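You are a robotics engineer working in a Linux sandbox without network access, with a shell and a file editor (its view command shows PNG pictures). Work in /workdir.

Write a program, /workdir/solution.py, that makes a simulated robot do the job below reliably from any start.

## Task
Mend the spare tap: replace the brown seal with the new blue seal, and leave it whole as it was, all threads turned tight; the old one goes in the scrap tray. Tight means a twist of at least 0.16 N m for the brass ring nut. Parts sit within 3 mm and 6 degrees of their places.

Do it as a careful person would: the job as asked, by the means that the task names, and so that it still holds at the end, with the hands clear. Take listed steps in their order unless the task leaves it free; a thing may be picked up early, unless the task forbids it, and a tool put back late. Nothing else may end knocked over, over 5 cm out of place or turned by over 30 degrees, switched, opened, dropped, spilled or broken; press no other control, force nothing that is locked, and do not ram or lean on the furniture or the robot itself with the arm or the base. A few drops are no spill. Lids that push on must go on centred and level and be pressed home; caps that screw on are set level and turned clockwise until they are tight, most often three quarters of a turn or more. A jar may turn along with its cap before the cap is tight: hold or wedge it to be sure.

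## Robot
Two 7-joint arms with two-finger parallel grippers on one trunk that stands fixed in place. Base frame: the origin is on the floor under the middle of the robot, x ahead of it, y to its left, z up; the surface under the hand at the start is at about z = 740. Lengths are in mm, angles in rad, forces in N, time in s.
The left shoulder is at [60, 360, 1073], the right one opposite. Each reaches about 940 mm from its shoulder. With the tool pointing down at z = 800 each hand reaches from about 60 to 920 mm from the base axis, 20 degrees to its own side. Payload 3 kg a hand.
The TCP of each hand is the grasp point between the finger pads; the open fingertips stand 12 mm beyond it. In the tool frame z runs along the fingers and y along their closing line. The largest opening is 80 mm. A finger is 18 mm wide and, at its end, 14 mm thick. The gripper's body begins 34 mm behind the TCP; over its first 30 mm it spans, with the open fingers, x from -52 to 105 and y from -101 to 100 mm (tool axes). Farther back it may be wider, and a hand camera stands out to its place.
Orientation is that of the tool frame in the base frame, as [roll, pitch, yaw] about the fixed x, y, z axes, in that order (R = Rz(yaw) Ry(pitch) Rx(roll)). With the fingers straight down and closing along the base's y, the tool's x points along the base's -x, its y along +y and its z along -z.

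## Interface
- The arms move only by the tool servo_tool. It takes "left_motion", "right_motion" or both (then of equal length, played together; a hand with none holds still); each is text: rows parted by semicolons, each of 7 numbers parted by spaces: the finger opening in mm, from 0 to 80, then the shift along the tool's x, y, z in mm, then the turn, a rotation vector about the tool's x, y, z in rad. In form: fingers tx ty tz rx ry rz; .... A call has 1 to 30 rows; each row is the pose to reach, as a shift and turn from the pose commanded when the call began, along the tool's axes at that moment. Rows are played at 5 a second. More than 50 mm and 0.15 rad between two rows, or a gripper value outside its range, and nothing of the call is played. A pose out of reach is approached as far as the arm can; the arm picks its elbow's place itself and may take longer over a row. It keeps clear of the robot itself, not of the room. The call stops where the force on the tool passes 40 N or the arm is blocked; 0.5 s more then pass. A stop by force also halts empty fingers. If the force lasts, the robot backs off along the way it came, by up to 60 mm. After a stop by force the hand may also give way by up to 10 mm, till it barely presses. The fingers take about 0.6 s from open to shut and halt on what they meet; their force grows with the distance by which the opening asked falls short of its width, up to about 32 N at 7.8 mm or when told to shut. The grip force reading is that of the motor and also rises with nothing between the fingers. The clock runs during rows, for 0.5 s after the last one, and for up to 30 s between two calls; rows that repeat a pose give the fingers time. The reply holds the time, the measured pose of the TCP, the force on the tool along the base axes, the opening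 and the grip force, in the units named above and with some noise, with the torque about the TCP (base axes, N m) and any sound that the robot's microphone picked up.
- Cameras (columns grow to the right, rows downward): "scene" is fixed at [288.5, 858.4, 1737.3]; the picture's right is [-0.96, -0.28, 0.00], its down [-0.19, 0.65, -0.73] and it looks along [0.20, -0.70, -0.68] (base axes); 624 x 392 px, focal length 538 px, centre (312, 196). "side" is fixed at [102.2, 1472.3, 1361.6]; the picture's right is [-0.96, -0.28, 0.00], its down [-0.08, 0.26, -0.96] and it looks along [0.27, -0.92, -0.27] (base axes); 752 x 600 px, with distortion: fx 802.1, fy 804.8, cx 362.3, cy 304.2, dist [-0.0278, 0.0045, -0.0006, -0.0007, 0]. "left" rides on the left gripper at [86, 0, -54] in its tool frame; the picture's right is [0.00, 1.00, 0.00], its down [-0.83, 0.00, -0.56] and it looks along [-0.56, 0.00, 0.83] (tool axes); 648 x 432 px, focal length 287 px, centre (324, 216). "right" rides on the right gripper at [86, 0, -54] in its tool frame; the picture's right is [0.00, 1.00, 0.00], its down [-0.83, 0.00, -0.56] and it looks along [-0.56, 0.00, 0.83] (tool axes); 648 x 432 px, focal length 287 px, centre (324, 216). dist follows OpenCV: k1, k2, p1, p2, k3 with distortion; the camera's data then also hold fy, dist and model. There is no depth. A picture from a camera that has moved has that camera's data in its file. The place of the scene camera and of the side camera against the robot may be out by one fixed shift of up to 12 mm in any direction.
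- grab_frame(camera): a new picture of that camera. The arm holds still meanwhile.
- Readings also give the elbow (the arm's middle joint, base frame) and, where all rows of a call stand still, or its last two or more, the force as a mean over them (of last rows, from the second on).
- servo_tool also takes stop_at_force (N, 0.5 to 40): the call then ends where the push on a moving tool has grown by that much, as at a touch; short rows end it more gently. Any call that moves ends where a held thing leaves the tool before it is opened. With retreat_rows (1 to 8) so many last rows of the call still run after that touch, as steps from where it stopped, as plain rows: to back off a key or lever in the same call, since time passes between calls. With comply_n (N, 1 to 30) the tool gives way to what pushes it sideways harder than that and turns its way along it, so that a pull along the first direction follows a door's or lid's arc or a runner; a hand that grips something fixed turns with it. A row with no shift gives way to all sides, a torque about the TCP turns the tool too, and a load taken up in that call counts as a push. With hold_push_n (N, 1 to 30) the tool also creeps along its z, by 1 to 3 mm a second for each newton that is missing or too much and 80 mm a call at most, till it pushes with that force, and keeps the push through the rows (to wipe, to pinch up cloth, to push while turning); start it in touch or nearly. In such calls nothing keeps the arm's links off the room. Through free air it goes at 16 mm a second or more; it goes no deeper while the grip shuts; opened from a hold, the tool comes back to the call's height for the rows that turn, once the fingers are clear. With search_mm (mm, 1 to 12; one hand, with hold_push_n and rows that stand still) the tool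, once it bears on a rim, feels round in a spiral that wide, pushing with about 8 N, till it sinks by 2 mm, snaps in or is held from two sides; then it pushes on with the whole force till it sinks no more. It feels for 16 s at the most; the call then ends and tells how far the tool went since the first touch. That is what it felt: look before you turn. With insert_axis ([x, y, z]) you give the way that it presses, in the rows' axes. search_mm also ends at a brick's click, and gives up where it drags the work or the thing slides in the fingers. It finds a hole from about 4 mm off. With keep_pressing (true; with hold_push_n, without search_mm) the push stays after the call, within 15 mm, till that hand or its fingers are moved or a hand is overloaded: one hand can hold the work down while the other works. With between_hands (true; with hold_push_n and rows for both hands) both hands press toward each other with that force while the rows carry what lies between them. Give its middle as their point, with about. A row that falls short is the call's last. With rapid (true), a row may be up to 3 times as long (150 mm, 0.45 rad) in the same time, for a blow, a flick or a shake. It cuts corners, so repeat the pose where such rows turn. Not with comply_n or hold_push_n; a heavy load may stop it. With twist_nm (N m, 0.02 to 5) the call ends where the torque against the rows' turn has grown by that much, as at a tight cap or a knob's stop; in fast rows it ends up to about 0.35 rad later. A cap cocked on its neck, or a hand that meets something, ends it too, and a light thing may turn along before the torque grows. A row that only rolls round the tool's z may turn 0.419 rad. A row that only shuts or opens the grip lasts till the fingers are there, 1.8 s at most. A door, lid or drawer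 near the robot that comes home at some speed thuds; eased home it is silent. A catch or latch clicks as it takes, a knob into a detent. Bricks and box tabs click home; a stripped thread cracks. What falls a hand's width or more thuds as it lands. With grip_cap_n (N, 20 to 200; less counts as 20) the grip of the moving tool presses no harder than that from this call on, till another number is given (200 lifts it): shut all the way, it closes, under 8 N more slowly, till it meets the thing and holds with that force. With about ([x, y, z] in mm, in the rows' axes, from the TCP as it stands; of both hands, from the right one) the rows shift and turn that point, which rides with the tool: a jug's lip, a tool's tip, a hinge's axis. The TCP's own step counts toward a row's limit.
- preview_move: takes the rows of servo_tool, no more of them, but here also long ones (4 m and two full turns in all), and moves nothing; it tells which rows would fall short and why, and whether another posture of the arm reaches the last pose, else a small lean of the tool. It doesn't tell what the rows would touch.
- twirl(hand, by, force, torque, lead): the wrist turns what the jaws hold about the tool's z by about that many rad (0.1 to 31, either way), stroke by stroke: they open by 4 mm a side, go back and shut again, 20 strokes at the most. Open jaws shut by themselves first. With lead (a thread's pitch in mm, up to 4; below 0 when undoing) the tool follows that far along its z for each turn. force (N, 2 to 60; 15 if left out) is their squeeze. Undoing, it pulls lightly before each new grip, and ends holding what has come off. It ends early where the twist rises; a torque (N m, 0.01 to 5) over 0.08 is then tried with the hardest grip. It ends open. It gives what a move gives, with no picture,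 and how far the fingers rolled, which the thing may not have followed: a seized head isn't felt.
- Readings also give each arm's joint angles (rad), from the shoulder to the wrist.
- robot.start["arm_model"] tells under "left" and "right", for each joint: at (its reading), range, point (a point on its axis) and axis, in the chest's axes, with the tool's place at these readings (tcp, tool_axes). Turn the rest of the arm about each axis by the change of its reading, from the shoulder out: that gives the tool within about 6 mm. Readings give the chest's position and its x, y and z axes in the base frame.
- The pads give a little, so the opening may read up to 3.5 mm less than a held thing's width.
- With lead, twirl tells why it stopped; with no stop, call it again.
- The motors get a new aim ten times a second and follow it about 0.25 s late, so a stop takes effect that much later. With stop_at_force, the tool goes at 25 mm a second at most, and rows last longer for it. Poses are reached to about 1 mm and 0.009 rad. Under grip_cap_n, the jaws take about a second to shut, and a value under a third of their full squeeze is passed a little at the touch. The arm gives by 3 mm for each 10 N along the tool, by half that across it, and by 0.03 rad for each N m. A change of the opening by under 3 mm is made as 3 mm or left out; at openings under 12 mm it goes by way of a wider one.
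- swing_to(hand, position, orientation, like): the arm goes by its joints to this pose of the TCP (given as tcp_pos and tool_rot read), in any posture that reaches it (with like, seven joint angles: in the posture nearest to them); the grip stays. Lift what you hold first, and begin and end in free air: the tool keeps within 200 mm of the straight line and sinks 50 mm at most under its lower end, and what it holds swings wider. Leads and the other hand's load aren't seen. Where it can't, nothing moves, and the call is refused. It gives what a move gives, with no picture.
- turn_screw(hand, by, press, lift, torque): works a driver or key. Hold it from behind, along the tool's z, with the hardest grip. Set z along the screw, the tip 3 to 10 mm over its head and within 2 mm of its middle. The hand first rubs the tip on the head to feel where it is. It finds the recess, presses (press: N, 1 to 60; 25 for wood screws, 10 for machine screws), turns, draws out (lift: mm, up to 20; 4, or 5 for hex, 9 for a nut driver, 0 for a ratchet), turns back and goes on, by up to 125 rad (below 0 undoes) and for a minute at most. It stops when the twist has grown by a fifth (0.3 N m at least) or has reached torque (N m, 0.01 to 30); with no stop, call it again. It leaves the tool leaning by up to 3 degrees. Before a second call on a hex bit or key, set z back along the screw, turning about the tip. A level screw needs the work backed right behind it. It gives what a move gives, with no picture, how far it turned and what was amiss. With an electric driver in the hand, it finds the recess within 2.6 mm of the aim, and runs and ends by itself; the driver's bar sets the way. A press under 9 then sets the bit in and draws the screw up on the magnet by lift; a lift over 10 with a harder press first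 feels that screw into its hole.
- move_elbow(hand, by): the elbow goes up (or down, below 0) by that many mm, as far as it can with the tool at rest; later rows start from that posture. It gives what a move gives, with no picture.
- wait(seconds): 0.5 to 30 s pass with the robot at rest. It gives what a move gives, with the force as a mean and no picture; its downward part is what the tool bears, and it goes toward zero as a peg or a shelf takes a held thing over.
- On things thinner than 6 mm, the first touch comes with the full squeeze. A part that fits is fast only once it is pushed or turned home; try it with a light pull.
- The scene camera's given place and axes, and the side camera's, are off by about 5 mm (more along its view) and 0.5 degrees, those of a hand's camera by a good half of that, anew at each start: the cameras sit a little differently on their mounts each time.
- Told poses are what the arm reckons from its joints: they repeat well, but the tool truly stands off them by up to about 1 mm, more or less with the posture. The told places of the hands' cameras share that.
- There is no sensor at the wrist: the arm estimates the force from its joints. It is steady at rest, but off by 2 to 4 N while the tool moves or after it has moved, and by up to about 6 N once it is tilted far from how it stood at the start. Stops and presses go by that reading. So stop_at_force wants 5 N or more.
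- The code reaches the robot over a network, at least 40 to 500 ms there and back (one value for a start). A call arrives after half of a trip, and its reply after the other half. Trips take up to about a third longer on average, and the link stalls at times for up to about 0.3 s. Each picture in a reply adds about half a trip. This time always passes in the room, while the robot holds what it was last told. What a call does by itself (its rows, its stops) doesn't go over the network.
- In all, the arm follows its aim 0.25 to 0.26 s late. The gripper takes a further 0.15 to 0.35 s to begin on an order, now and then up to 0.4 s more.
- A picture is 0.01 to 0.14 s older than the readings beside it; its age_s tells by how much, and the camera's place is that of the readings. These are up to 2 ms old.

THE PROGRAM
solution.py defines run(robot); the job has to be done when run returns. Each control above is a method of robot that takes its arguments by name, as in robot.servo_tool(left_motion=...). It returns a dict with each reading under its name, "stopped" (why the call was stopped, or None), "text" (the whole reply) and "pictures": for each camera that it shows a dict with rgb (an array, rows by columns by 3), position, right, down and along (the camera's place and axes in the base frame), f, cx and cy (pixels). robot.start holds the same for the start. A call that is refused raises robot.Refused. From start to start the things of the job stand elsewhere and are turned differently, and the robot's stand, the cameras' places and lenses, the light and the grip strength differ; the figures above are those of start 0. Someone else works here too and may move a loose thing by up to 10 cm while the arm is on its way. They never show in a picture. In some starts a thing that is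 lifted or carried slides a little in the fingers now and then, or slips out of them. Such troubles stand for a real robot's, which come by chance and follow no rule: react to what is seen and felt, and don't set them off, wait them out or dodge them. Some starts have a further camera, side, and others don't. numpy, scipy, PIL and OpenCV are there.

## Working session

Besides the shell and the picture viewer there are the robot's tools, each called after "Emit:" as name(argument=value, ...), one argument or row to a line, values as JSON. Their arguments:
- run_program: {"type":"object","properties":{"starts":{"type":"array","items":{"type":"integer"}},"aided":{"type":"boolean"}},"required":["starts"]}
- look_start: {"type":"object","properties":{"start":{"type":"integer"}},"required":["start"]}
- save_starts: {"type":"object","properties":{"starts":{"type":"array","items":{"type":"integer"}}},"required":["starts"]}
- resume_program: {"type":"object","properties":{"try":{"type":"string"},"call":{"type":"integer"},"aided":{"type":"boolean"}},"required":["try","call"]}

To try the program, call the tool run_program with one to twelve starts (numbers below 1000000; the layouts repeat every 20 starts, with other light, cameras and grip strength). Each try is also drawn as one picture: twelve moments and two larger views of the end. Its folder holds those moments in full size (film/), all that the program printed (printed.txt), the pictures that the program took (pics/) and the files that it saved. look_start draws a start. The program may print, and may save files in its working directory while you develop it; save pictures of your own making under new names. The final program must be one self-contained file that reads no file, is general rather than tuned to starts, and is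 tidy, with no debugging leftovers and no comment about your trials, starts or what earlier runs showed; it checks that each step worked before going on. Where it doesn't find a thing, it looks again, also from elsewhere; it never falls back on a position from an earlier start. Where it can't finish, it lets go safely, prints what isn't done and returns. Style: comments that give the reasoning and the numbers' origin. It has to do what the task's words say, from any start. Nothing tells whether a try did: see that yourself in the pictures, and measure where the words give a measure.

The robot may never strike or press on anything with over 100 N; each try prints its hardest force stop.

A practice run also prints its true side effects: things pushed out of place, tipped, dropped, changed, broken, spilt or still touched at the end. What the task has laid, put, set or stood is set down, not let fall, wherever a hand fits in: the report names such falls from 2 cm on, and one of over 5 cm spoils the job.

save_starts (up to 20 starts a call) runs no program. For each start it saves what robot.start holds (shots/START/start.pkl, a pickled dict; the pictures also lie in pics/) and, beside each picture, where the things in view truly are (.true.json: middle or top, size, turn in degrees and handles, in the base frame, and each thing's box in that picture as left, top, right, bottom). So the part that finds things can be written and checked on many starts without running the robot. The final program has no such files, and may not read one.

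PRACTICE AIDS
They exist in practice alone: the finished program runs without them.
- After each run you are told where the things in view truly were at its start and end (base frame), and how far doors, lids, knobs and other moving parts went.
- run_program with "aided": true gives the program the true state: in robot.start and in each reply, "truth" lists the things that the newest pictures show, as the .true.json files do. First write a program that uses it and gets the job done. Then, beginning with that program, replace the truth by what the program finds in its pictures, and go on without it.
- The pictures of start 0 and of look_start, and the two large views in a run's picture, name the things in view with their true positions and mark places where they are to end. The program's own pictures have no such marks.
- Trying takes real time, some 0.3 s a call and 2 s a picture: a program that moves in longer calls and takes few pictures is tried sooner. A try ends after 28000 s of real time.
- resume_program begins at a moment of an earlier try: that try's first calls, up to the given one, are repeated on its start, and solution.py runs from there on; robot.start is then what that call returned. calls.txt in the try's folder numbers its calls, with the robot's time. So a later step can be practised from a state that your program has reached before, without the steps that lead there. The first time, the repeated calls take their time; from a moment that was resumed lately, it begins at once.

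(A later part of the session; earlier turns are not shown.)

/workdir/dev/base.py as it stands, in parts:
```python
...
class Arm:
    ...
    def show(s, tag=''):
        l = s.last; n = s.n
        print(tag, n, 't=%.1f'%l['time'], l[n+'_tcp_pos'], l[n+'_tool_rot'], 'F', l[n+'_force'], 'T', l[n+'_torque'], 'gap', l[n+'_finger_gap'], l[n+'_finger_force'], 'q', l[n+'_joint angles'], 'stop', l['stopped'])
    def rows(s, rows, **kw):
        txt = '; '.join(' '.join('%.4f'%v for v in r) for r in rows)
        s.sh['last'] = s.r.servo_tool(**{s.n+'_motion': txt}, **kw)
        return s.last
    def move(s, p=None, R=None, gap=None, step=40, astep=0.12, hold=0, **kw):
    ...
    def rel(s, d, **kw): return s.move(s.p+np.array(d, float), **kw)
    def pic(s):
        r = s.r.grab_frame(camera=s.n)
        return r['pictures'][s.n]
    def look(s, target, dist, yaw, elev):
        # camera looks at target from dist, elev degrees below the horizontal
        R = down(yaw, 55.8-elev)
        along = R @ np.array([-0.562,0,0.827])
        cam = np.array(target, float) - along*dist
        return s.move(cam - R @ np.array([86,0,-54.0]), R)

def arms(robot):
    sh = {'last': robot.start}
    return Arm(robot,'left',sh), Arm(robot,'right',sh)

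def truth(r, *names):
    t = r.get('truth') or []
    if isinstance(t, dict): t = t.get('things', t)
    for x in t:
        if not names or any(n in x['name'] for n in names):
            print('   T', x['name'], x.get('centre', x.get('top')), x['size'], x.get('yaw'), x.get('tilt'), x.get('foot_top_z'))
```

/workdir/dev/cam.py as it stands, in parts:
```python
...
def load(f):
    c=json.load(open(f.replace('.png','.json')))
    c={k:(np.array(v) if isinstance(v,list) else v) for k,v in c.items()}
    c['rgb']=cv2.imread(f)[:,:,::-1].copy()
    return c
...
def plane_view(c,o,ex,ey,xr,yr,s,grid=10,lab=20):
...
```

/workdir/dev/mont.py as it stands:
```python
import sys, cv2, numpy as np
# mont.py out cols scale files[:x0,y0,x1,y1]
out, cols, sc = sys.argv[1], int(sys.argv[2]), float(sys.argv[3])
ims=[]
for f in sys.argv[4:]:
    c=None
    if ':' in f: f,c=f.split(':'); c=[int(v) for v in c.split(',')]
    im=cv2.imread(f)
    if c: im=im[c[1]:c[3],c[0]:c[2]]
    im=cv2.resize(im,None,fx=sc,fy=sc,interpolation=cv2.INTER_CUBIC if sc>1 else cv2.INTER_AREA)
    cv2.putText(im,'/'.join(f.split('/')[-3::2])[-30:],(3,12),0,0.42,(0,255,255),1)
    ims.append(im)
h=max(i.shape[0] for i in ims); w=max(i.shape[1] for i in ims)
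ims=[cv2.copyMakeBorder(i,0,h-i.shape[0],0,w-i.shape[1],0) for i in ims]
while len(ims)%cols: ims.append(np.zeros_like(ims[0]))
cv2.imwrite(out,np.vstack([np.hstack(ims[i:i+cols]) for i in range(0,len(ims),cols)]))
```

View /workdir/pics/a.png

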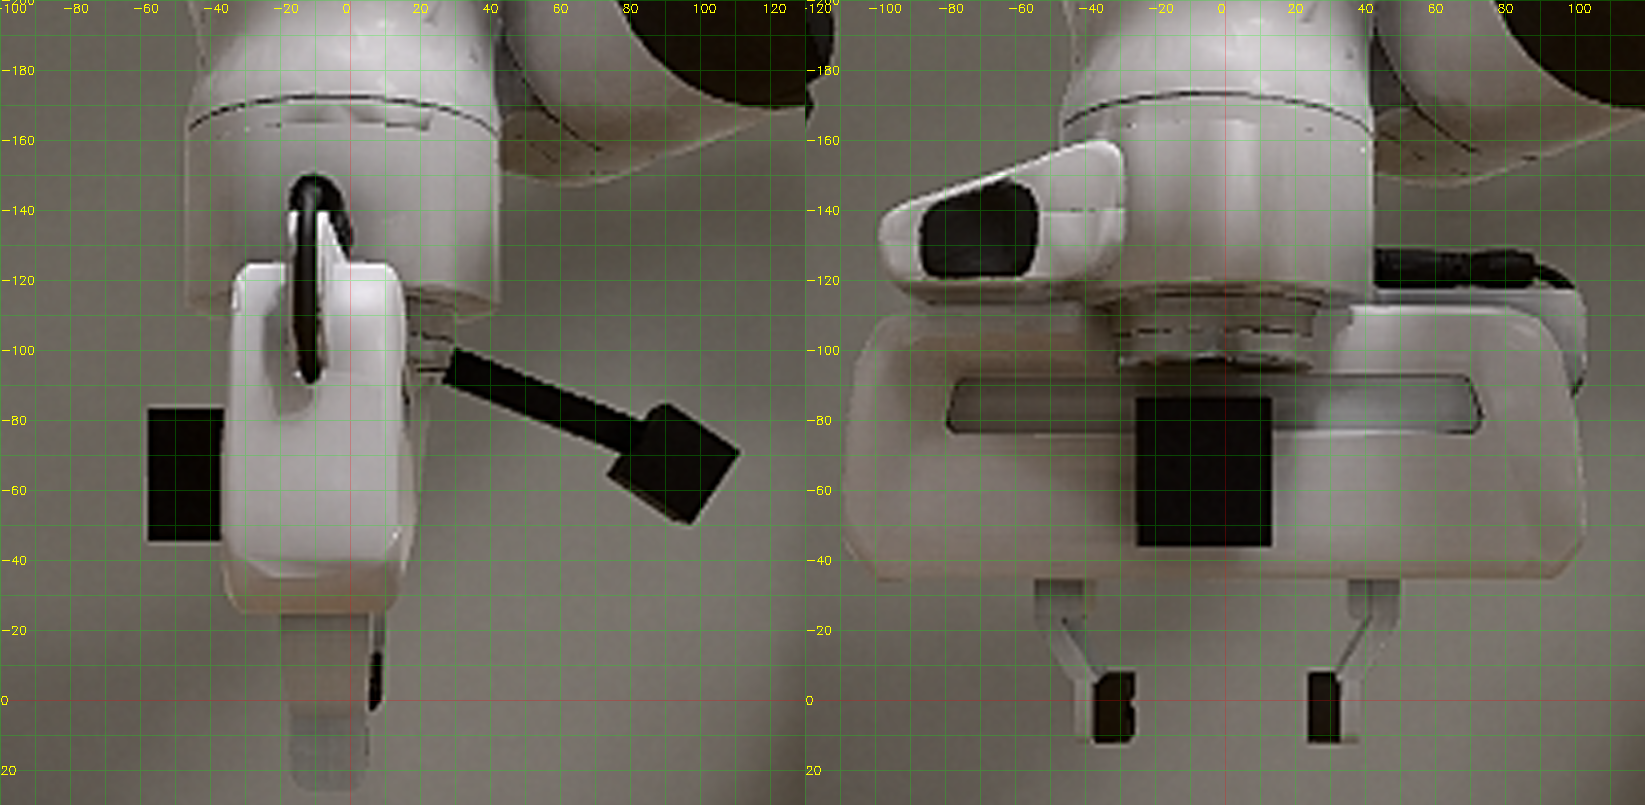

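```bash
cd /workdir; python3 - <<'EOF'
import sys; sys.path.insert(0,'dev')
from cam import *
import glob
P='runs/008_start0/pics/'
a=plane_view(load(P+'123_right.png'),[685,0,752],[0,-1,0],[-1,0,0],(90,290),(-160,10),4)
b=plane_view(load(P+'125_right.png'),[685,0,752],[0,-1,0],[-1,0,0],(90,290),(-160,10),4)
c=load('runs/007_start0/pics/104_right.png')
u=np.radians(145.5)
c1=plane_view(load('runs/007_start0/pics/105_left.png'),[685,0,800],[np.cos(u),np.sin(u),0],[0,0,-1],(-40,200),(-110,50),4)
c2=plane_view(load('runs/002_start0/pics/014_right.png'),[685,0,800],[np.cos(u),np.sin(u),0],[0,0,-1],(-40,120),(-110,50),4)
cv2.imwrite('pics/a.png',np.vstack([np.hstack([a,b]),np.hstack([c1,c2])]))
EOF
```

```text
(no output)
```

View /workdir/pics/a.png

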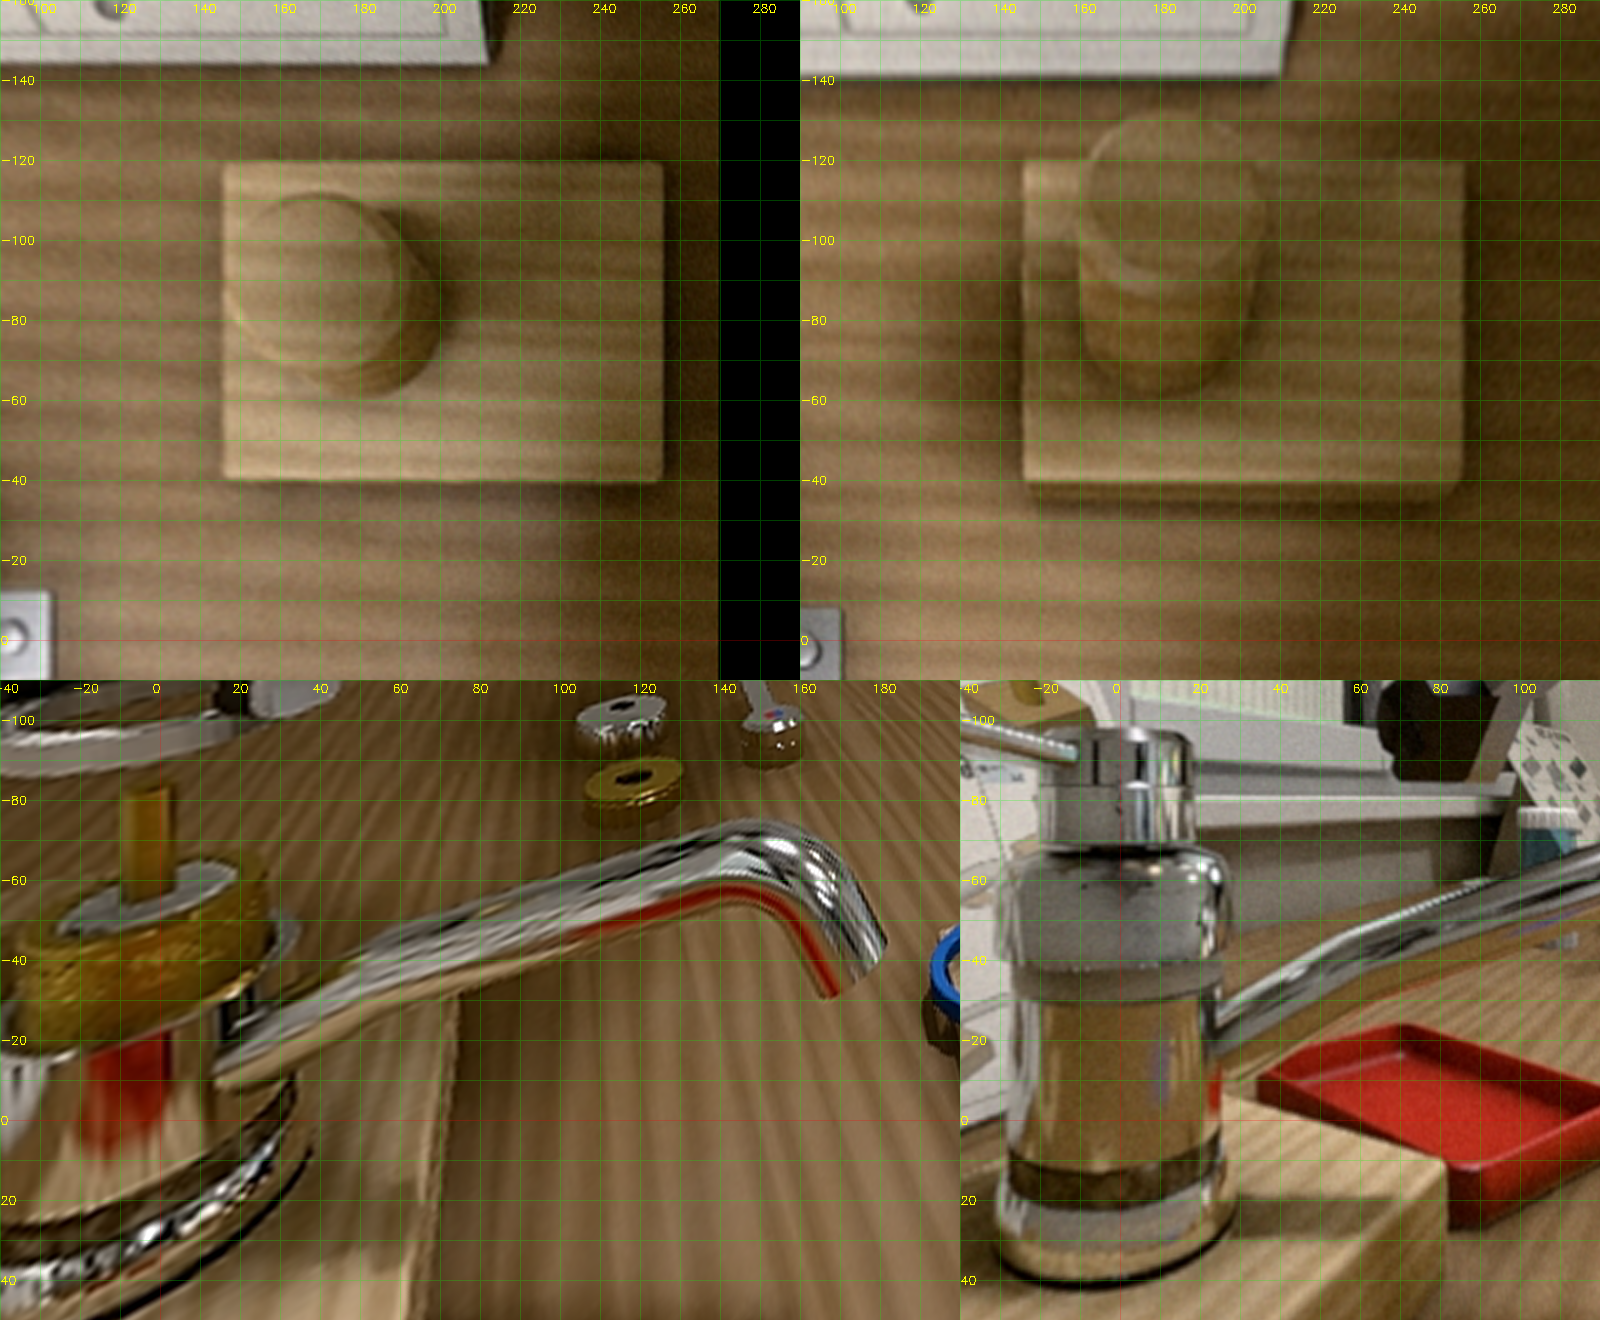

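```bash
cd /workdir; cat > dev/kin.py <<'EOF'
import numpy as np, pickle
from scipy.spatial.transform import Rotation as Rot
from scipy.optimize import least_squares
S=pickle.load(open('/workdir/shots/0/start.pkl','rb'))
def fk(q, side='right', pts=False):
    m=S['arm_model'][side]
    R=np.eye(3); t=np.array(S['chest position'],float); out=[]
    for qi,a,p,ax in zip(q,m['at'],m['point'],m['axis']):
        p=np.array(p); ax=np.array(ax)/np.linalg.norm(ax)
        out.append(R@p+t)
        Ri=Rot.from_rotvec(ax*(qi-a)).as_matrix()
        t=t+R@(p-Ri@p); R=R@Ri
    P=R@np.array(m['tcp'])+t; T=R@np.array(m['tool_axes']).T
    return (P,T,out) if pts else (P,T)
def ik(p,R,q0,side='right',margin=0.05):
    rg=np.array(S['arm_model'][side]['range'])
    lo,hi=rg[:,0]+margin,rg[:,1]-margin
    q0=np.clip(q0,lo+1e-3,hi-1e-3)
    def f(q):
        P,T=fk(q,side)
        return np.r_[P-p,300*Rot.from_matrix(T@R.T).as_rotvec(),0.3*(q-q0)]
    s=least_squares(f,q0,bounds=(lo,hi),max_nfev=60)
    return s.x,np.linalg.norm(s.fun[:6])
def Rz(a): return Rot.from_rotvec([0,0,a]).as_matrix()
def Ry(a): return Rot.from_rotvec([0,a,0]).as_matrix()
DOWN=np.diag([-1.0,1,-1])
def down(yaw=0.0, pitch=0.0): return Rz(np.radians(yaw)) @ Ry(-np.radians(pitch)) @ DOWN
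EOF
python3 - <<'EOF'
import sys; sys.path.insert(0,'dev')
from kin import *
np.set_printoptions(precision=2,suppress=True,linewidth=200)
print(fk([0.422, 0.522, 0.091, 1.532, -0.311, 0.794, 0.684]))
# camera on top: fingers point along heading h => yaw = h+180, pitch=-60
for tap in [(685,0),(735,-50),(685,-200),(735,-200)]:
  for h in (0,30,60,90,120,150):
    for wrap in (0,-360):
      yaw=h+180+wrap
      if yaw<-150 or yaw>300: continue
      q=np.array([0.3,0.7,0.2,1.5,-0.2,0.9,0.46-np.radians(yaw)])
      p=np.array([*tap,805.])
      for th in (0,20,40,60):
        q,e=ik(p,down(yaw,-th),q)
      P,T,pts=fk(q,pts=True)
      print(tap,h,yaw,'err %.1f'%e,q,'elbow',pts[3].round(),'wrist',pts[4].round())
EOF
```

```text
(array([ 732.58,  -19.73, 1031.74]), array([[-0.94,  0.01,  0.35],
       [ 0.  ,  1.  , -0.01],
       [-0.35, -0.01, -0.94]]))
(685, 0) 0 180 err 0.0 [ 0.99  0.88 -0.5   1.68 -2.03  0.35 -0.4 ] elbow [ 253. -140. 1217.] wrist [546. -34. 979.]
(685, 0) 30 210 err 1.4 [-0.55  1.48  1.15  1.77 -2.81  0.61 -1.57] elbow [ 370. -461. 1068.] wrist [ 574. -165.  910.]
(685, 0) 30 -150 err 1.3 [ 1.59  1.47 -1.15  1.77  2.81  0.61  1.56] elbow [ 129.  -41. 1070.] wrist [487. -13. 910.]
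(685, 0) 60 240 err 0.0 [-0.32  1.28  0.78  1.79 -0.78 -0.34 -3.6 ] elbow [ 381. -407. 1109.] wrist [ 542. -170.  840.]
(685, 0) 60 -120 err 0.0 [ 1.35  1.24 -1.04  1.84  2.55  1.14  1.12] elbow [ 197.  -71. 1137.] wrist [536. -99. 942.]
(685, 0) 90 270 err 84.5 [-0.65  1.68  1.21  1.79 -1.42  0.31 -3.6 ] elbow [ 354. -488. 1010.] wrist [ 564. -186.  872.]
(685, 0) 90 -90 err 0.0 [-0.18  1.04  0.7   1.63  0.89  0.57  0.96] elbow [ 369. -364. 1178.] wrist [ 613. -154.  952.]
(685, 0) 120 300 err 213.4 [-0.67  1.68  1.28  1.89 -1.49  0.54 -3.6 ] elbow [ 354. -491. 1016.] wrist [ 545. -165.  910.]
(685, 0) 120 -60 err 0.0 [-0.11  1.25  0.68  1.17  0.38  1.18  1.09] elbow [ 384. -345. 1111.] wrist [ 697. -177.  944.]
(685, 0) 150 -30 err 36.6 [ 0.11  1.56  0.81  0.47 -0.    1.82  0.99] elbow [ 369. -267. 1021.] wrist [ 740. -155.  959.]
(735, -50) 0 180 err 0.0 [ 0.8   0.91 -0.42  1.58 -2.18  0.32 -0.37] elbow [ 290. -173. 1208.] wrist [597. -82. 979.]
(735, -50) 30 210 err 0.0 [-0.51  1.38  1.05  1.61 -2.81  0.4  -1.47] elbow [ 372. -454. 1092.] wrist [ 627. -213.  916.]
(735, -50) 30 -150 err 0.0 [ 1.27  1.22 -0.94  1.68  2.75  0.59  1.21] elbow [ 216.  -80. 1137.] wrist [552. -61. 935.]
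(735, -50) 60 240 err 0.0 [-0.54  1.5   0.99  1.65 -1.07 -0.07 -3.6 ] elbow [ 368. -465. 1050.] wrist [ 592. -220.  840.]
(735, -50) 60 -120 err 0.0 [ 1.17  1.25 -1.02  1.73  2.47  1.19  1.12] elbow [ 246.  -98. 1130.] wrist [ 587. -149.  942.]
(735, -50) 90 270 err 112.6 [-0.7   1.68  1.23  1.74 -1.42  0.36 -3.6 ] elbow [ 348. -502. 1012.] wrist [ 588. -220.  881.]
(735, -50) 90 -90 err 0.0 [-0.32  1.18  0.8   1.49  0.55  0.64  1.15] elbow [ 377. -403. 1140.] wrist [ 655. -211.  940.]
(735, -50) 120 300 err 242.0 [-0.72  1.68  1.31  1.85 -1.49  0.59 -3.6 ] elbow [ 347. -506. 1018.] wrist [ 569. -198.  918.]
(735, -50) 120 -60 err 0.0 [-0.04  1.41  0.58  0.76  0.4   1.44  1.11] elbow [ 384. -327. 1057.] wrist [ 747. -227.  943.]
(735, -50) 150 -30 err 65.0 [ 0.04  1.54  0.77  0.47 -0.    1.82  0.94] elbow [ 375. -291. 1025.] wrist [ 755. -208.  968.]
(685, -200) 0 180 err 0.0 [-0.18  0.68  0.45  2.05 -2.68  0.69 -0.52] elbow [ 319. -370. 1271.] wrist [ 544. -244.  974.]
(685, -200) 30 210 err 47.2 [-0.53  1.01  0.65  2.1  -0.42 -0.53 -3.6 ] elbow [ 347. -469. 1185.] wrist [ 508. -301.  869.]
(685, -200) 30 -150 err 0.0 [ 1.19  1.   -0.95  2.11  2.72  0.91  0.96] elbow [ 230. -113. 1202.] wrist [ 515. -215.  952.]
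(685, -200) 60 240 err 6.6 [-1.09  1.68  1.12  1.96 -1.44  0.18 -3.6 ] elbow [ 268. -602. 1003.] wrist [ 537. -365.  843.]
(685, -200) 60 -120 err 0.0 [ 0.18  0.67 -0.07  1.98  1.89  0.84  0.57] elbow [ 317. -319. 1270.] wrist [ 573. -299.  973.]
(685, -200) 90 270 err 134.0 [-1.1   1.68  1.2   2.04 -1.53  0.43 -3.6 ] elbow [ 270. -602. 1010.] wrist [ 533. -339.  884.]
(685, -200) 90 -90 err 0.0 [-0.72  1.08  0.88  1.82  0.46  0.69  1.05] elbow [ 330. -513. 1175.] wrist [ 609. -357.  947.]
(685, -200) 120 300 err 207.6 [-0.58  1.2   0.78  1.6  -2.81 -0.53 -2.31] elbow [ 356. -485. 1132.] wrist [ 642. -347.  901.]
(685, -200) 120 -60 err 0.0 [-0.38  1.11  0.57  1.34  0.39  1.36  0.89] elbow [ 368. -437. 1151.] wrist [ 702. -366.  956.]
(685, -200) 150 -30 err 9.9 [-0.11  1.52  0.65  0.47  0.    2.04  0.77] elbow [ 382. -346. 1024.] wrist [ 770. -328.  966.]
(735, -200) 0 180 err 0.0 [-0.14  0.77  0.4   1.86 -2.65  0.6  -0.58] elbow [ 337. -367. 1246.] wrist [ 592. -248.  972.]
(735, -200) 30 210 err 25.9 [-0.45  1.08  0.62  1.94 -0.4  -0.53 -3.6 ] elbow [ 360. -451. 1163.] wrist [ 544. -289.  855.]
(735, -200) 30 -150 err 0.0 [ 1.13  1.12 -0.96  1.93  2.68  0.88  1.08] elbow [ 252. -115. 1170.] wrist [ 559. -212.  945.]
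(735, -200) 60 240 err 21.4 [-0.99  1.68  1.15  1.82 -1.39  0.19 -3.6 ] elbow [ 294. -578. 1006.] wrist [ 576. -355.  849.]
(735, -200) 60 -120 err 0.0 [ 0.12  0.77 -0.01  1.79  1.79  0.8   0.67] elbow [ 337. -328. 1243.] wrist [ 615. -298.  968.]
(735, -200) 90 270 err 148.8 [-1.01  1.68  1.23  1.92 -1.49  0.44 -3.6 ] elbow [ 291. -583. 1012.] wrist [ 567. -333.  890.]
(735, -200) 90 -90 err 0.0 [-0.62  1.16  0.83  1.59  0.41  0.79  1.12] elbow [ 349. -492. 1149.] wrist [ 656. -360.  942.]
(735, -200) 120 300 err 230.0 [-0.54  1.24  0.78  1.49 -2.81 -0.53 -2.29] elbow [ 363. -473. 1121.] wrist [ 666. -347.  906.]
(735, -200) 120 -60 err 0.0 [-0.27  1.3   0.54  0.93  0.37  1.54  0.97] elbow [ 383. -406. 1088.] wrist [ 749. -370.  952.]
(735, -200) 150 -30 err 49.9 [-0.12  1.5   0.66  0.47 -0.    1.98  0.78] elbow [ 383. -348. 1029.] wrist [ 772. -333.  976.]
```

```bash
cd /workdir; cat > dev/e8.py <<'EOF'
def run(robot):
    L, R = arms(robot); R.gap=50
    L.look([685,0,860], 450, -80, 28); L.show()
    u=np.array([np.cos(np.radians(145.5)),np.sin(np.radians(145.5)),0])
    g=np.array([685,0,0])+72*u
    R.move([600,-50,980], down(70))
    R.move(g+[0,0,950], down(145.5)); R.pic()
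    R.move(g+[0,0,870], down(145.5)); R.pic()
    R.move(g+[0,0,843], down(145.5), stop_at_force=6, step=5); R.show(); R.pic(); L.pic()
    R.move(gap=0, hold=3); R.show('grip'); r=robot.grab_frame(camera='right'); truth(r,'swivel','brown')
    for k in range(3):
        R.rows([[0,0,0,-2,0,0,0]]*3); R.show('pull')
    R.move(g+[0,0,880], step=4, stop_at_force=15); R.show();  r=robot.grab_frame(camera='right'); truth(r,'swivel','brown')
    R.move(g+[0,0,910], step=4, stop_at_force=15); R.show(); R.pic()
    R.move(g+[0,0,945], step=8); R.show()
    R.pic(); r=robot.grab_frame(camera='left'); truth(r, 'swivel','brown')
EOF
cat dev/base.py dev/e8.py > solution.py
```

```text
(no output)
```

Emit:
resume_program(
  try="008_start0",
  call=102,
  aided=true,
)

```text
start 0: the program ran to its end; ended at 278 s after 21 calls; force stops 0; side effects: mt spout is still touched; picture: runs/009_start0/film.png
truly, at the start (base frame, mm): foot gasket middle [685.0, 0.0, 777.0], turned -90.0 degrees; foot flange middle [685.0, 0.0, 785.0], turned -90.0 degrees; blue seal middle [459.0, 18.0, 756.0], turned -104.0 degrees; swivel spout middle [621.0, 45.0, 839.0], turned 145.0 degrees; slip ring middle [685.0, 1.0, 840.0], turned -90.0 degrees; dome cover middle [685.0, 0.0, 856.0], turned -90.0 degrees; chrome handle middle [685.0, -37.0, 887.0], turned -90.0 degrees; brown seal middle [685.0, 0.0, 795.0], turned -90.0 degrees; scrap top [680.0, 161.0, 744.0], turned 17.0 degrees; ring rest middle [476.0, 86.0, 746.0], turned -104.0 degrees; scrap tray middle [680.0, 161.0, 751.0], turned 17.0 degrees; blue knob middle [575.0, 490.0, 753.0], turned -90.0 degrees; swan neck spout middle [675.0, 480.0, 810.0], turned -90.0 degrees; clear housing middle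 [565.0, 580.0, 804.0], turned -90.0 degrees
truly, at the end (base frame, mm): foot gasket middle [685.0, 0.0, 777.0], turned -90.0 degrees; foot flange middle [685.0, 0.0, 785.0], turned -90.0 degrees; blue seal middle [459.0, 18.0, 756.0], turned -104.0 degrees; swivel spout middle [620.0, 45.0, 940.0], turned 146.0 degrees; slip ring middle [480.0, -140.0, 744.0], turned -46.0 degrees; valve cartridge middle [685.0, 0.0, 853.0], turned -90.0 degrees; brass ring nut middle [560.0, -229.0, 748.0], turned -131.0 degrees; dome cover middle [559.0, -329.0, 752.0], turned -90.0 degrees; chrome handle middle [480.0, -287.0, 758.0], turned -90.0 degrees; brown seal middle [685.0, 0.0, 795.0], turned -90.0 degrees; scrap top [680.0, 161.0, 744.0], turned 17.0 degrees; scrap tray middle [680.0, 161.0, 751.0], turned 17.0 degrees; ring rest middle [476.0, 86.0, 746.0], turned -104.0 degrees; leaflet middle [929.0, 0.0, 873.0], turned -90.0 degrees; swan neck spout middle [675.0, 480.0, 810.0], turned -90.0 degrees; blue knob middle [575.0, 490.0, 753.0], turned -90.0 degrees
 left t=251.4 [633.5, 292.3, 1063.7] [-3.133, 0.482, 1.749] F [0.9, -0.6, 1.0] T [0.08, 0.06, -0.26] gap 80.0 0.1 q [0.168, 0.07, -0.175, 2.051, 0.581, 1.026, -1.71] stop None
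 right t=261.7 [625.5, 41.1, 842.8] [-3.136, 0.002, -0.605] F [0.8, 0.8, 0.1] T [-0.06, 0.1, 0.02] gap 49.6 0.1 q [-0.002, 0.916, 0.773, 1.574, -0.738, 0.96, -1.522] stop None
grip right t=264.6 [625.4, 41.3, 842.9] [-3.136, 0.003, -0.605] F [0.6, 1.0, 0.3] T [-0.08, 0.1, 0.05] gap 18.6 32.4 q [-0.002, 0.916, 0.773, 1.574, -0.738, 0.96, -1.522] stop None
   T swivel spout [620.0, 45.0, 838.0] [207.0, 51.0, 83.0] 146.0 2 [792.0, 884.0]
   T brown seal [685.0, 0.0, 795.0] [51.0, 51.0, 8.0] -90.0 1 [791.0, 800.0]
pull right t=266.5 [625.6, 41.4, 843.9] [-3.136, 0.003, -0.605] F [0.9, 1.4, -2.2] T [-0.12, 0.11, 0.02] gap 18.6 31.8 q [-0.002, 0.915, 0.775, 1.574, -0.737, 0.96, -1.524] stop None
pull right t=267.9 [625.6, 41.4, 846.4] [-3.136, 0.003, -0.605] F [0.8, 1.7, -2.1] T [-0.14, 0.15, -0.04] gap 18.6 32.0 q [-0.003, 0.911, 0.777, 1.576, -0.733, 0.963, -1.524] stop None
pull right t=269.4 [625.4, 41.2, 847.9] [-3.136, 0.003, -0.605] F [0.5, 2.0, -2.2] T [-0.14, 0.12, -0.02] gap 18.6 32.4 q [-0.003, 0.909, 0.778, 1.576, -0.731, 0.965, -1.525] stop None
 right t=271.9 [625.4, 40.8, 880.9] [-3.136, 0.003, -0.604] F [1.1, 1.6, -2.8] T [-0.05, 0.08, 0.13] gap 18.6 32.1 q [-0.024, 0.857, 0.808, 1.581, -0.696, 1.007, -1.543] stop None
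   T swivel spout [620.0, 44.0, 876.0] [207.0, 51.0, 83.0] 146.0 2 [831.0, 922.0]
   T brown seal [685.0, 0.0, 795.0] [51.0, 51.0, 8.0] -90.0 1 [791.0, 800.0]
 right t=274.8 [626.3, 40.2, 910.4] [-3.136, 0.003, -0.605] F [0.5, 1.4, -3.3] T [-0.14, 0.15, 0.03] gap 18.6 31.7 q [-0.038, 0.815, 0.833, 1.576, -0.663, 1.051, -1.559] stop None
 right t=277.0 [625.5, 41.3, 944.7] [-3.136, 0.003, -0.605] F [1.4, 1.0, -3.1] T [-0.08, 0.12, -0.05] gap 18.6 31.9 q [-0.049, 0.77, 0.86, 1.56, -0.627, 1.105, -1.576] stop None
   T swivel spout [620.0, 45.0, 940.0] [207.0, 51.0, 83.0] 146.0 2 [895.0, 985.0]
   T brown seal [685.0, 0.0, 795.0] [51.0, 51.0, 8.0] -90.0 1 [791.0, 800.0]
```

```bash
cd /workdir; python3 dev/mont.py pics/a.png 3 1 $(ls runs/009_start0/pics/*.png | tail -9)
```

```text
(no output)
```

View /workdir/pics/a.png

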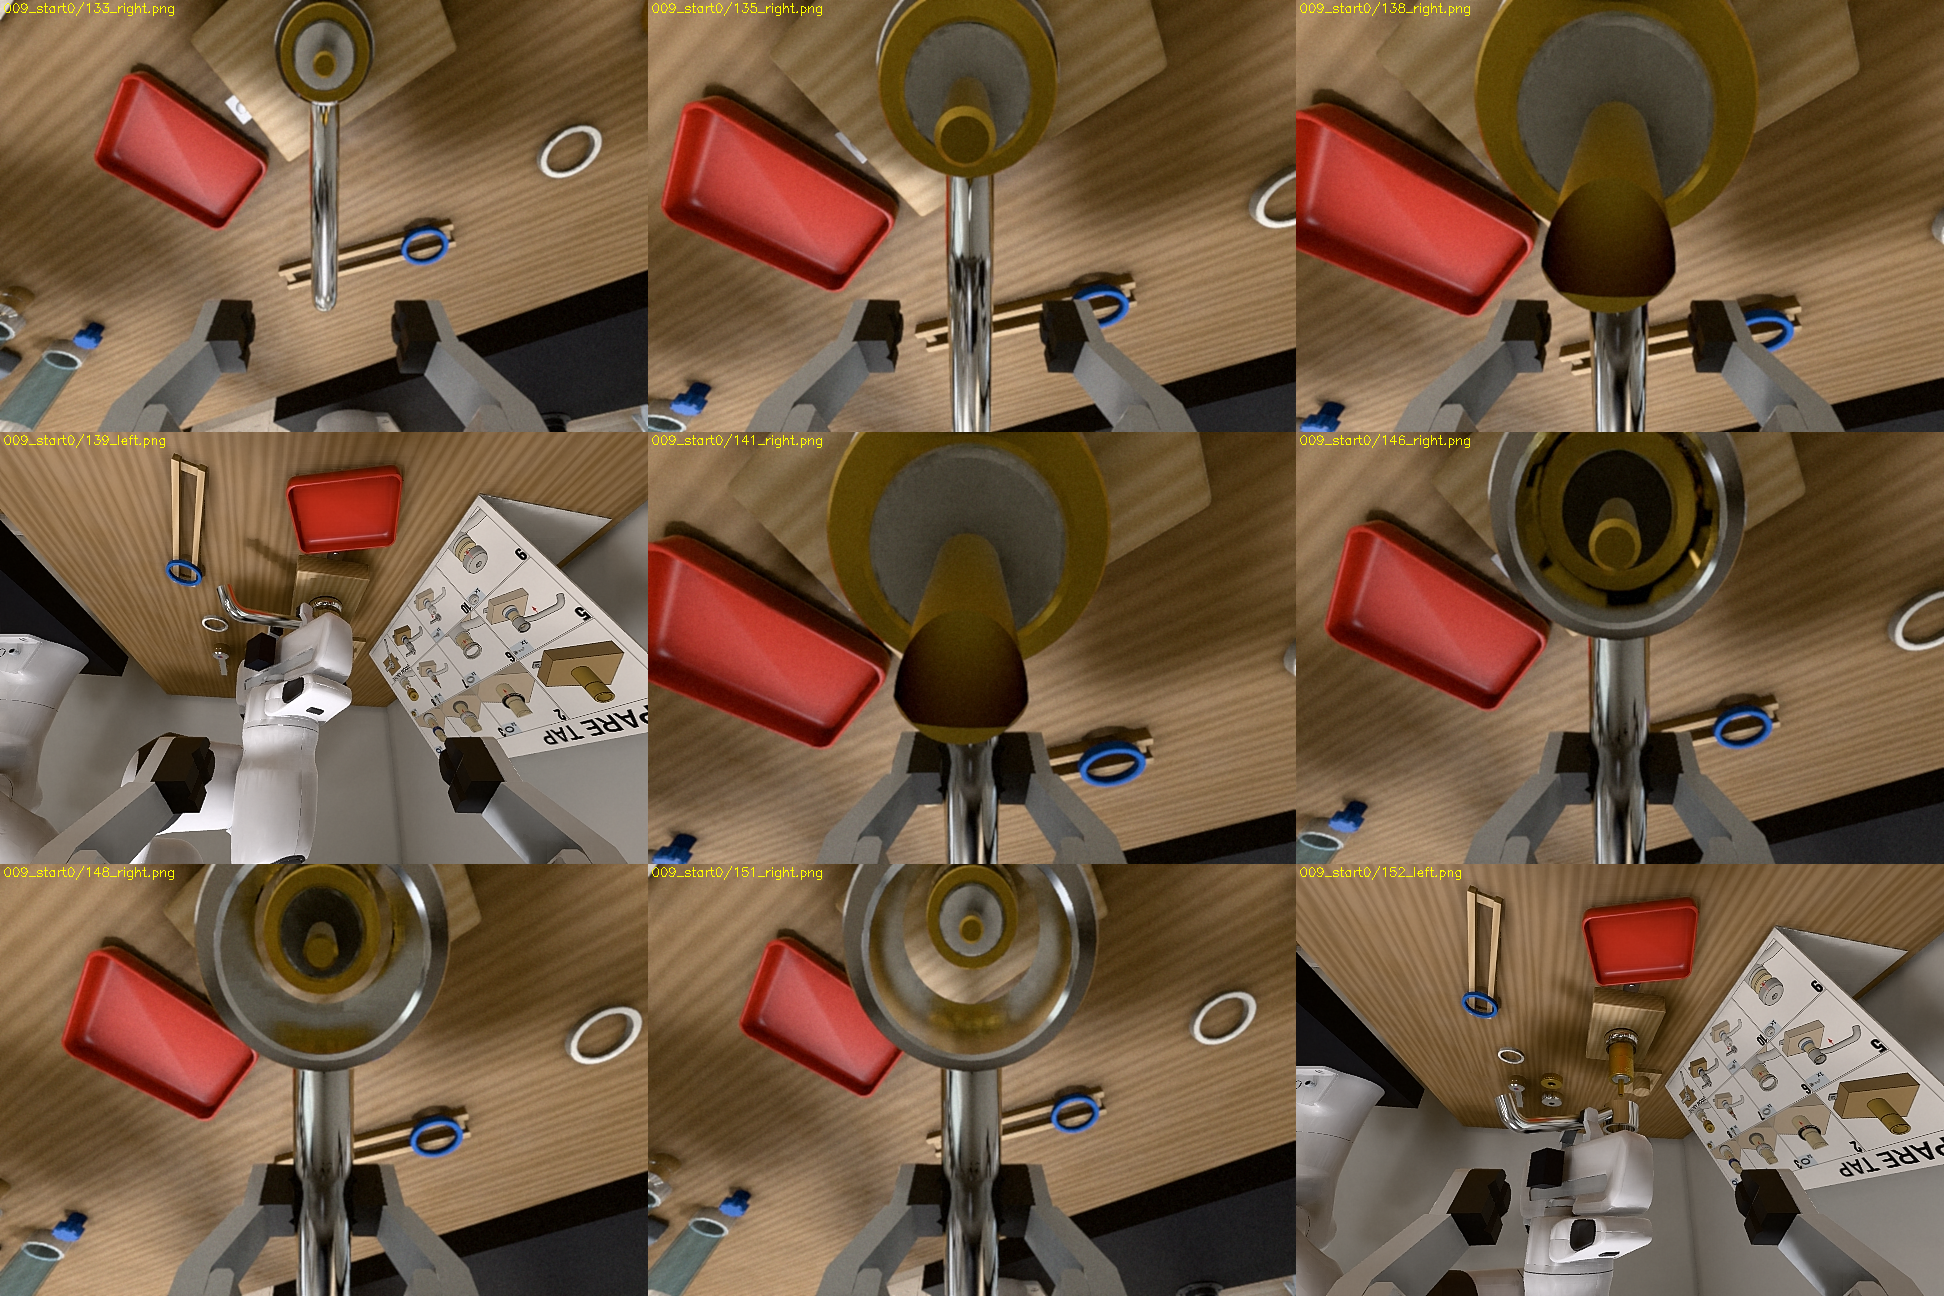

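```bash
cd /workdir; cat > dev/e9.py <<'EOF'
def run(robot):
    L, R = arms(robot); R.gap=0
    a=165
    u=np.array([np.cos(np.radians(a)),np.sin(np.radians(a)),0])
    g=np.array([765,-180,0])+72*u
    R.move(g+[0,0,945], down(a)); R.pic()
    R.move(g+[0,0,845], down(a)); R.pic()
    R.move(g+[0,0,790], down(a), stop_at_force=5, step=4); R.show(); r=robot.grab_frame(camera='right'); truth(r,'swivel'); L.pic()
    R.move(gap=45, hold=3); R.rel([0,0,110]); r=robot.grab_frame(camera='right'); truth(r,'swivel')
    R.move([640,-100,980], down(60)); R.move([685,-60,960], down(-60)); R.move([685,-60,960], down(-90,-60), gap=70); R.show(); R.pic()
    R.move([685,-70,860], down(-90,-60), gap=70); R.show(); R.pic()
    R.move([685,-40,808], down(-90,-60), gap=70, stop_at_force=6, step=5); R.show(); R.pic(); L.pic()
    R.move([685,-5,806], down(-90,-60), gap=70, stop_at_force=6, step=5); R.show(); R.pic(); L.pic()
EOF
cat dev/base.py dev/e9.py > solution.py
```

```text
(no output)
```

Emit:
resume_program(
  try="009_start0",
  call=123,
  aided=true,
)

```text
start 0: the program ran to its end; ended at 310 s after 22 calls; force stops 0; side effects: none; picture: runs/010_start0/film.png
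truly, at the start (base frame, mm): foot gasket middle [685.0, 0.0, 777.0], turned -90.0 degrees; foot flange middle [685.0, 0.0, 785.0], turned -90.0 degrees; blue seal middle [459.0, 18.0, 756.0], turned -104.0 degrees; swivel spout middle [621.0, 45.0, 839.0], turned 145.0 degrees; slip ring middle [685.0, 1.0, 840.0], turned -90.0 degrees; dome cover middle [685.0, 0.0, 856.0], turned -90.0 degrees; chrome handle middle [685.0, -37.0, 887.0], turned -90.0 degrees; brown seal middle [685.0, 0.0, 795.0], turned -90.0 degrees; scrap top [680.0, 161.0, 744.0], turned 17.0 degrees; ring rest middle [476.0, 86.0, 746.0], turned -104.0 degrees; scrap tray middle [680.0, 161.0, 751.0], turned 17.0 degrees; blue knob middle [575.0, 490.0, 753.0], turned -90.0 degrees; swan neck spout middle [675.0, 480.0, 810.0], turned -90.0 degrees; clear housing middle [565.0, 580.0, 804.0], turned -90.0 degrees
truly, at the end (base frame, mm): foot gasket middle [685.0, 0.0, 777.0], turned -90.0 degrees; foot flange middle [685.0, 0.0, 785.0], turned -90.0 degrees; blue seal middle [459.0, 18.0, 756.0], turned -104.0 degrees; swivel spout middle [681.0, -151.0, 785.0], turned 164.0 degrees; slip ring middle [480.0, -140.0, 744.0], turned -46.0 degrees; valve cartridge middle [685.0, 0.0, 853.0], turned -90.0 degrees; brass ring nut middle [560.0, -229.0, 748.0], turned -131.0 degrees; dome cover middle [559.0, -329.0, 752.0], turned -90.0 degrees; chrome handle middle [480.0, -287.0, 758.0], turned -90.0 degrees; brown seal middle [685.0, 0.0, 795.0], turned -90.0 degrees; scrap top [680.0, 161.0, 744.0], turned 17.0 degrees; scrap tray middle [680.0, 161.0, 751.0], turned 17.0 degrees; ring rest middle [476.0, 86.0, 746.0], turned -104.0 degrees; leaflet middle [929.0, 0.0, 873.0],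 turned -90.0 degrees; swan neck spout middle [675.0, 480.0, 810.0], turned -90.0 degrees; blue knob middle [575.0, 490.0, 753.0], turned -90.0 degrees
 right t=284.4 [695.6, -161.7, 826.3] [-3.142, -0.003, -0.262] F [1.4, 0.7, -2.5] T [-0.07, 0.16, -0.04] gap 18.6 32.3 q [-0.367, 0.885, 0.782, 1.7, -0.778, 0.89, -2.133] stop stopped in row 7 (right hand): the force on the tool changed by as much as was asked; the commanded pose now lies on the row's line, as far along as the tool got
   T swivel spout [689.0, -160.0, 821.0] [207.0, 51.0, 83.0] 165.0 3 [774.0, 869.0]
   T swivel spout [681.0, -151.0, 785.0] [207.0, 51.0, 83.0] 164.0 24 [703.0, 866.0]
 right t=300.4 [684.5, -59.5, 960.2] [-3.138, -1.044, 1.566] F [2.8, 0.7, 1.1] T [-0.04, 0.07, 0.25] gap 69.6 0.1 q [-0.391, 0.684, 0.791, 1.817, 0.876, 0.74, 1.133] stop None
 right t=302.2 [684.2, -69.3, 859.7] [-3.139, -1.053, 1.571] F [4.1, -0.2, 1.5] T [-0.07, 0.16, 0.46] gap 69.6 0.1 q [-0.354, 0.878, 0.733, 1.775, 0.873, 0.675, 0.983] stop None
 right t=305.9 [685.4, -40.8, 808.3] [-3.14, -1.042, 1.573] F [2.1, -0.1, 2.8] T [-0.17, 0.18, 0.21] gap 69.6 0.1 q [-0.283, 1.016, 0.724, 1.693, 0.841, 0.6, 0.962] stop None
 right t=309.3 [684.7, -4.7, 805.2] [-3.131, -1.051, 1.557] F [2.8, -1.5, 2.0] T [0.02, 0.11, 0.32] gap 69.6 0.1 q [-0.22, 1.054, 0.735, 1.644, 0.859, 0.557, 0.979] stop None
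```

```bash
cd /workdir; python3 dev/mont.py pics/a.png 3 1 $(ls runs/010_start0/pics/*.png | tail -11)
```

```text
(no output)
```

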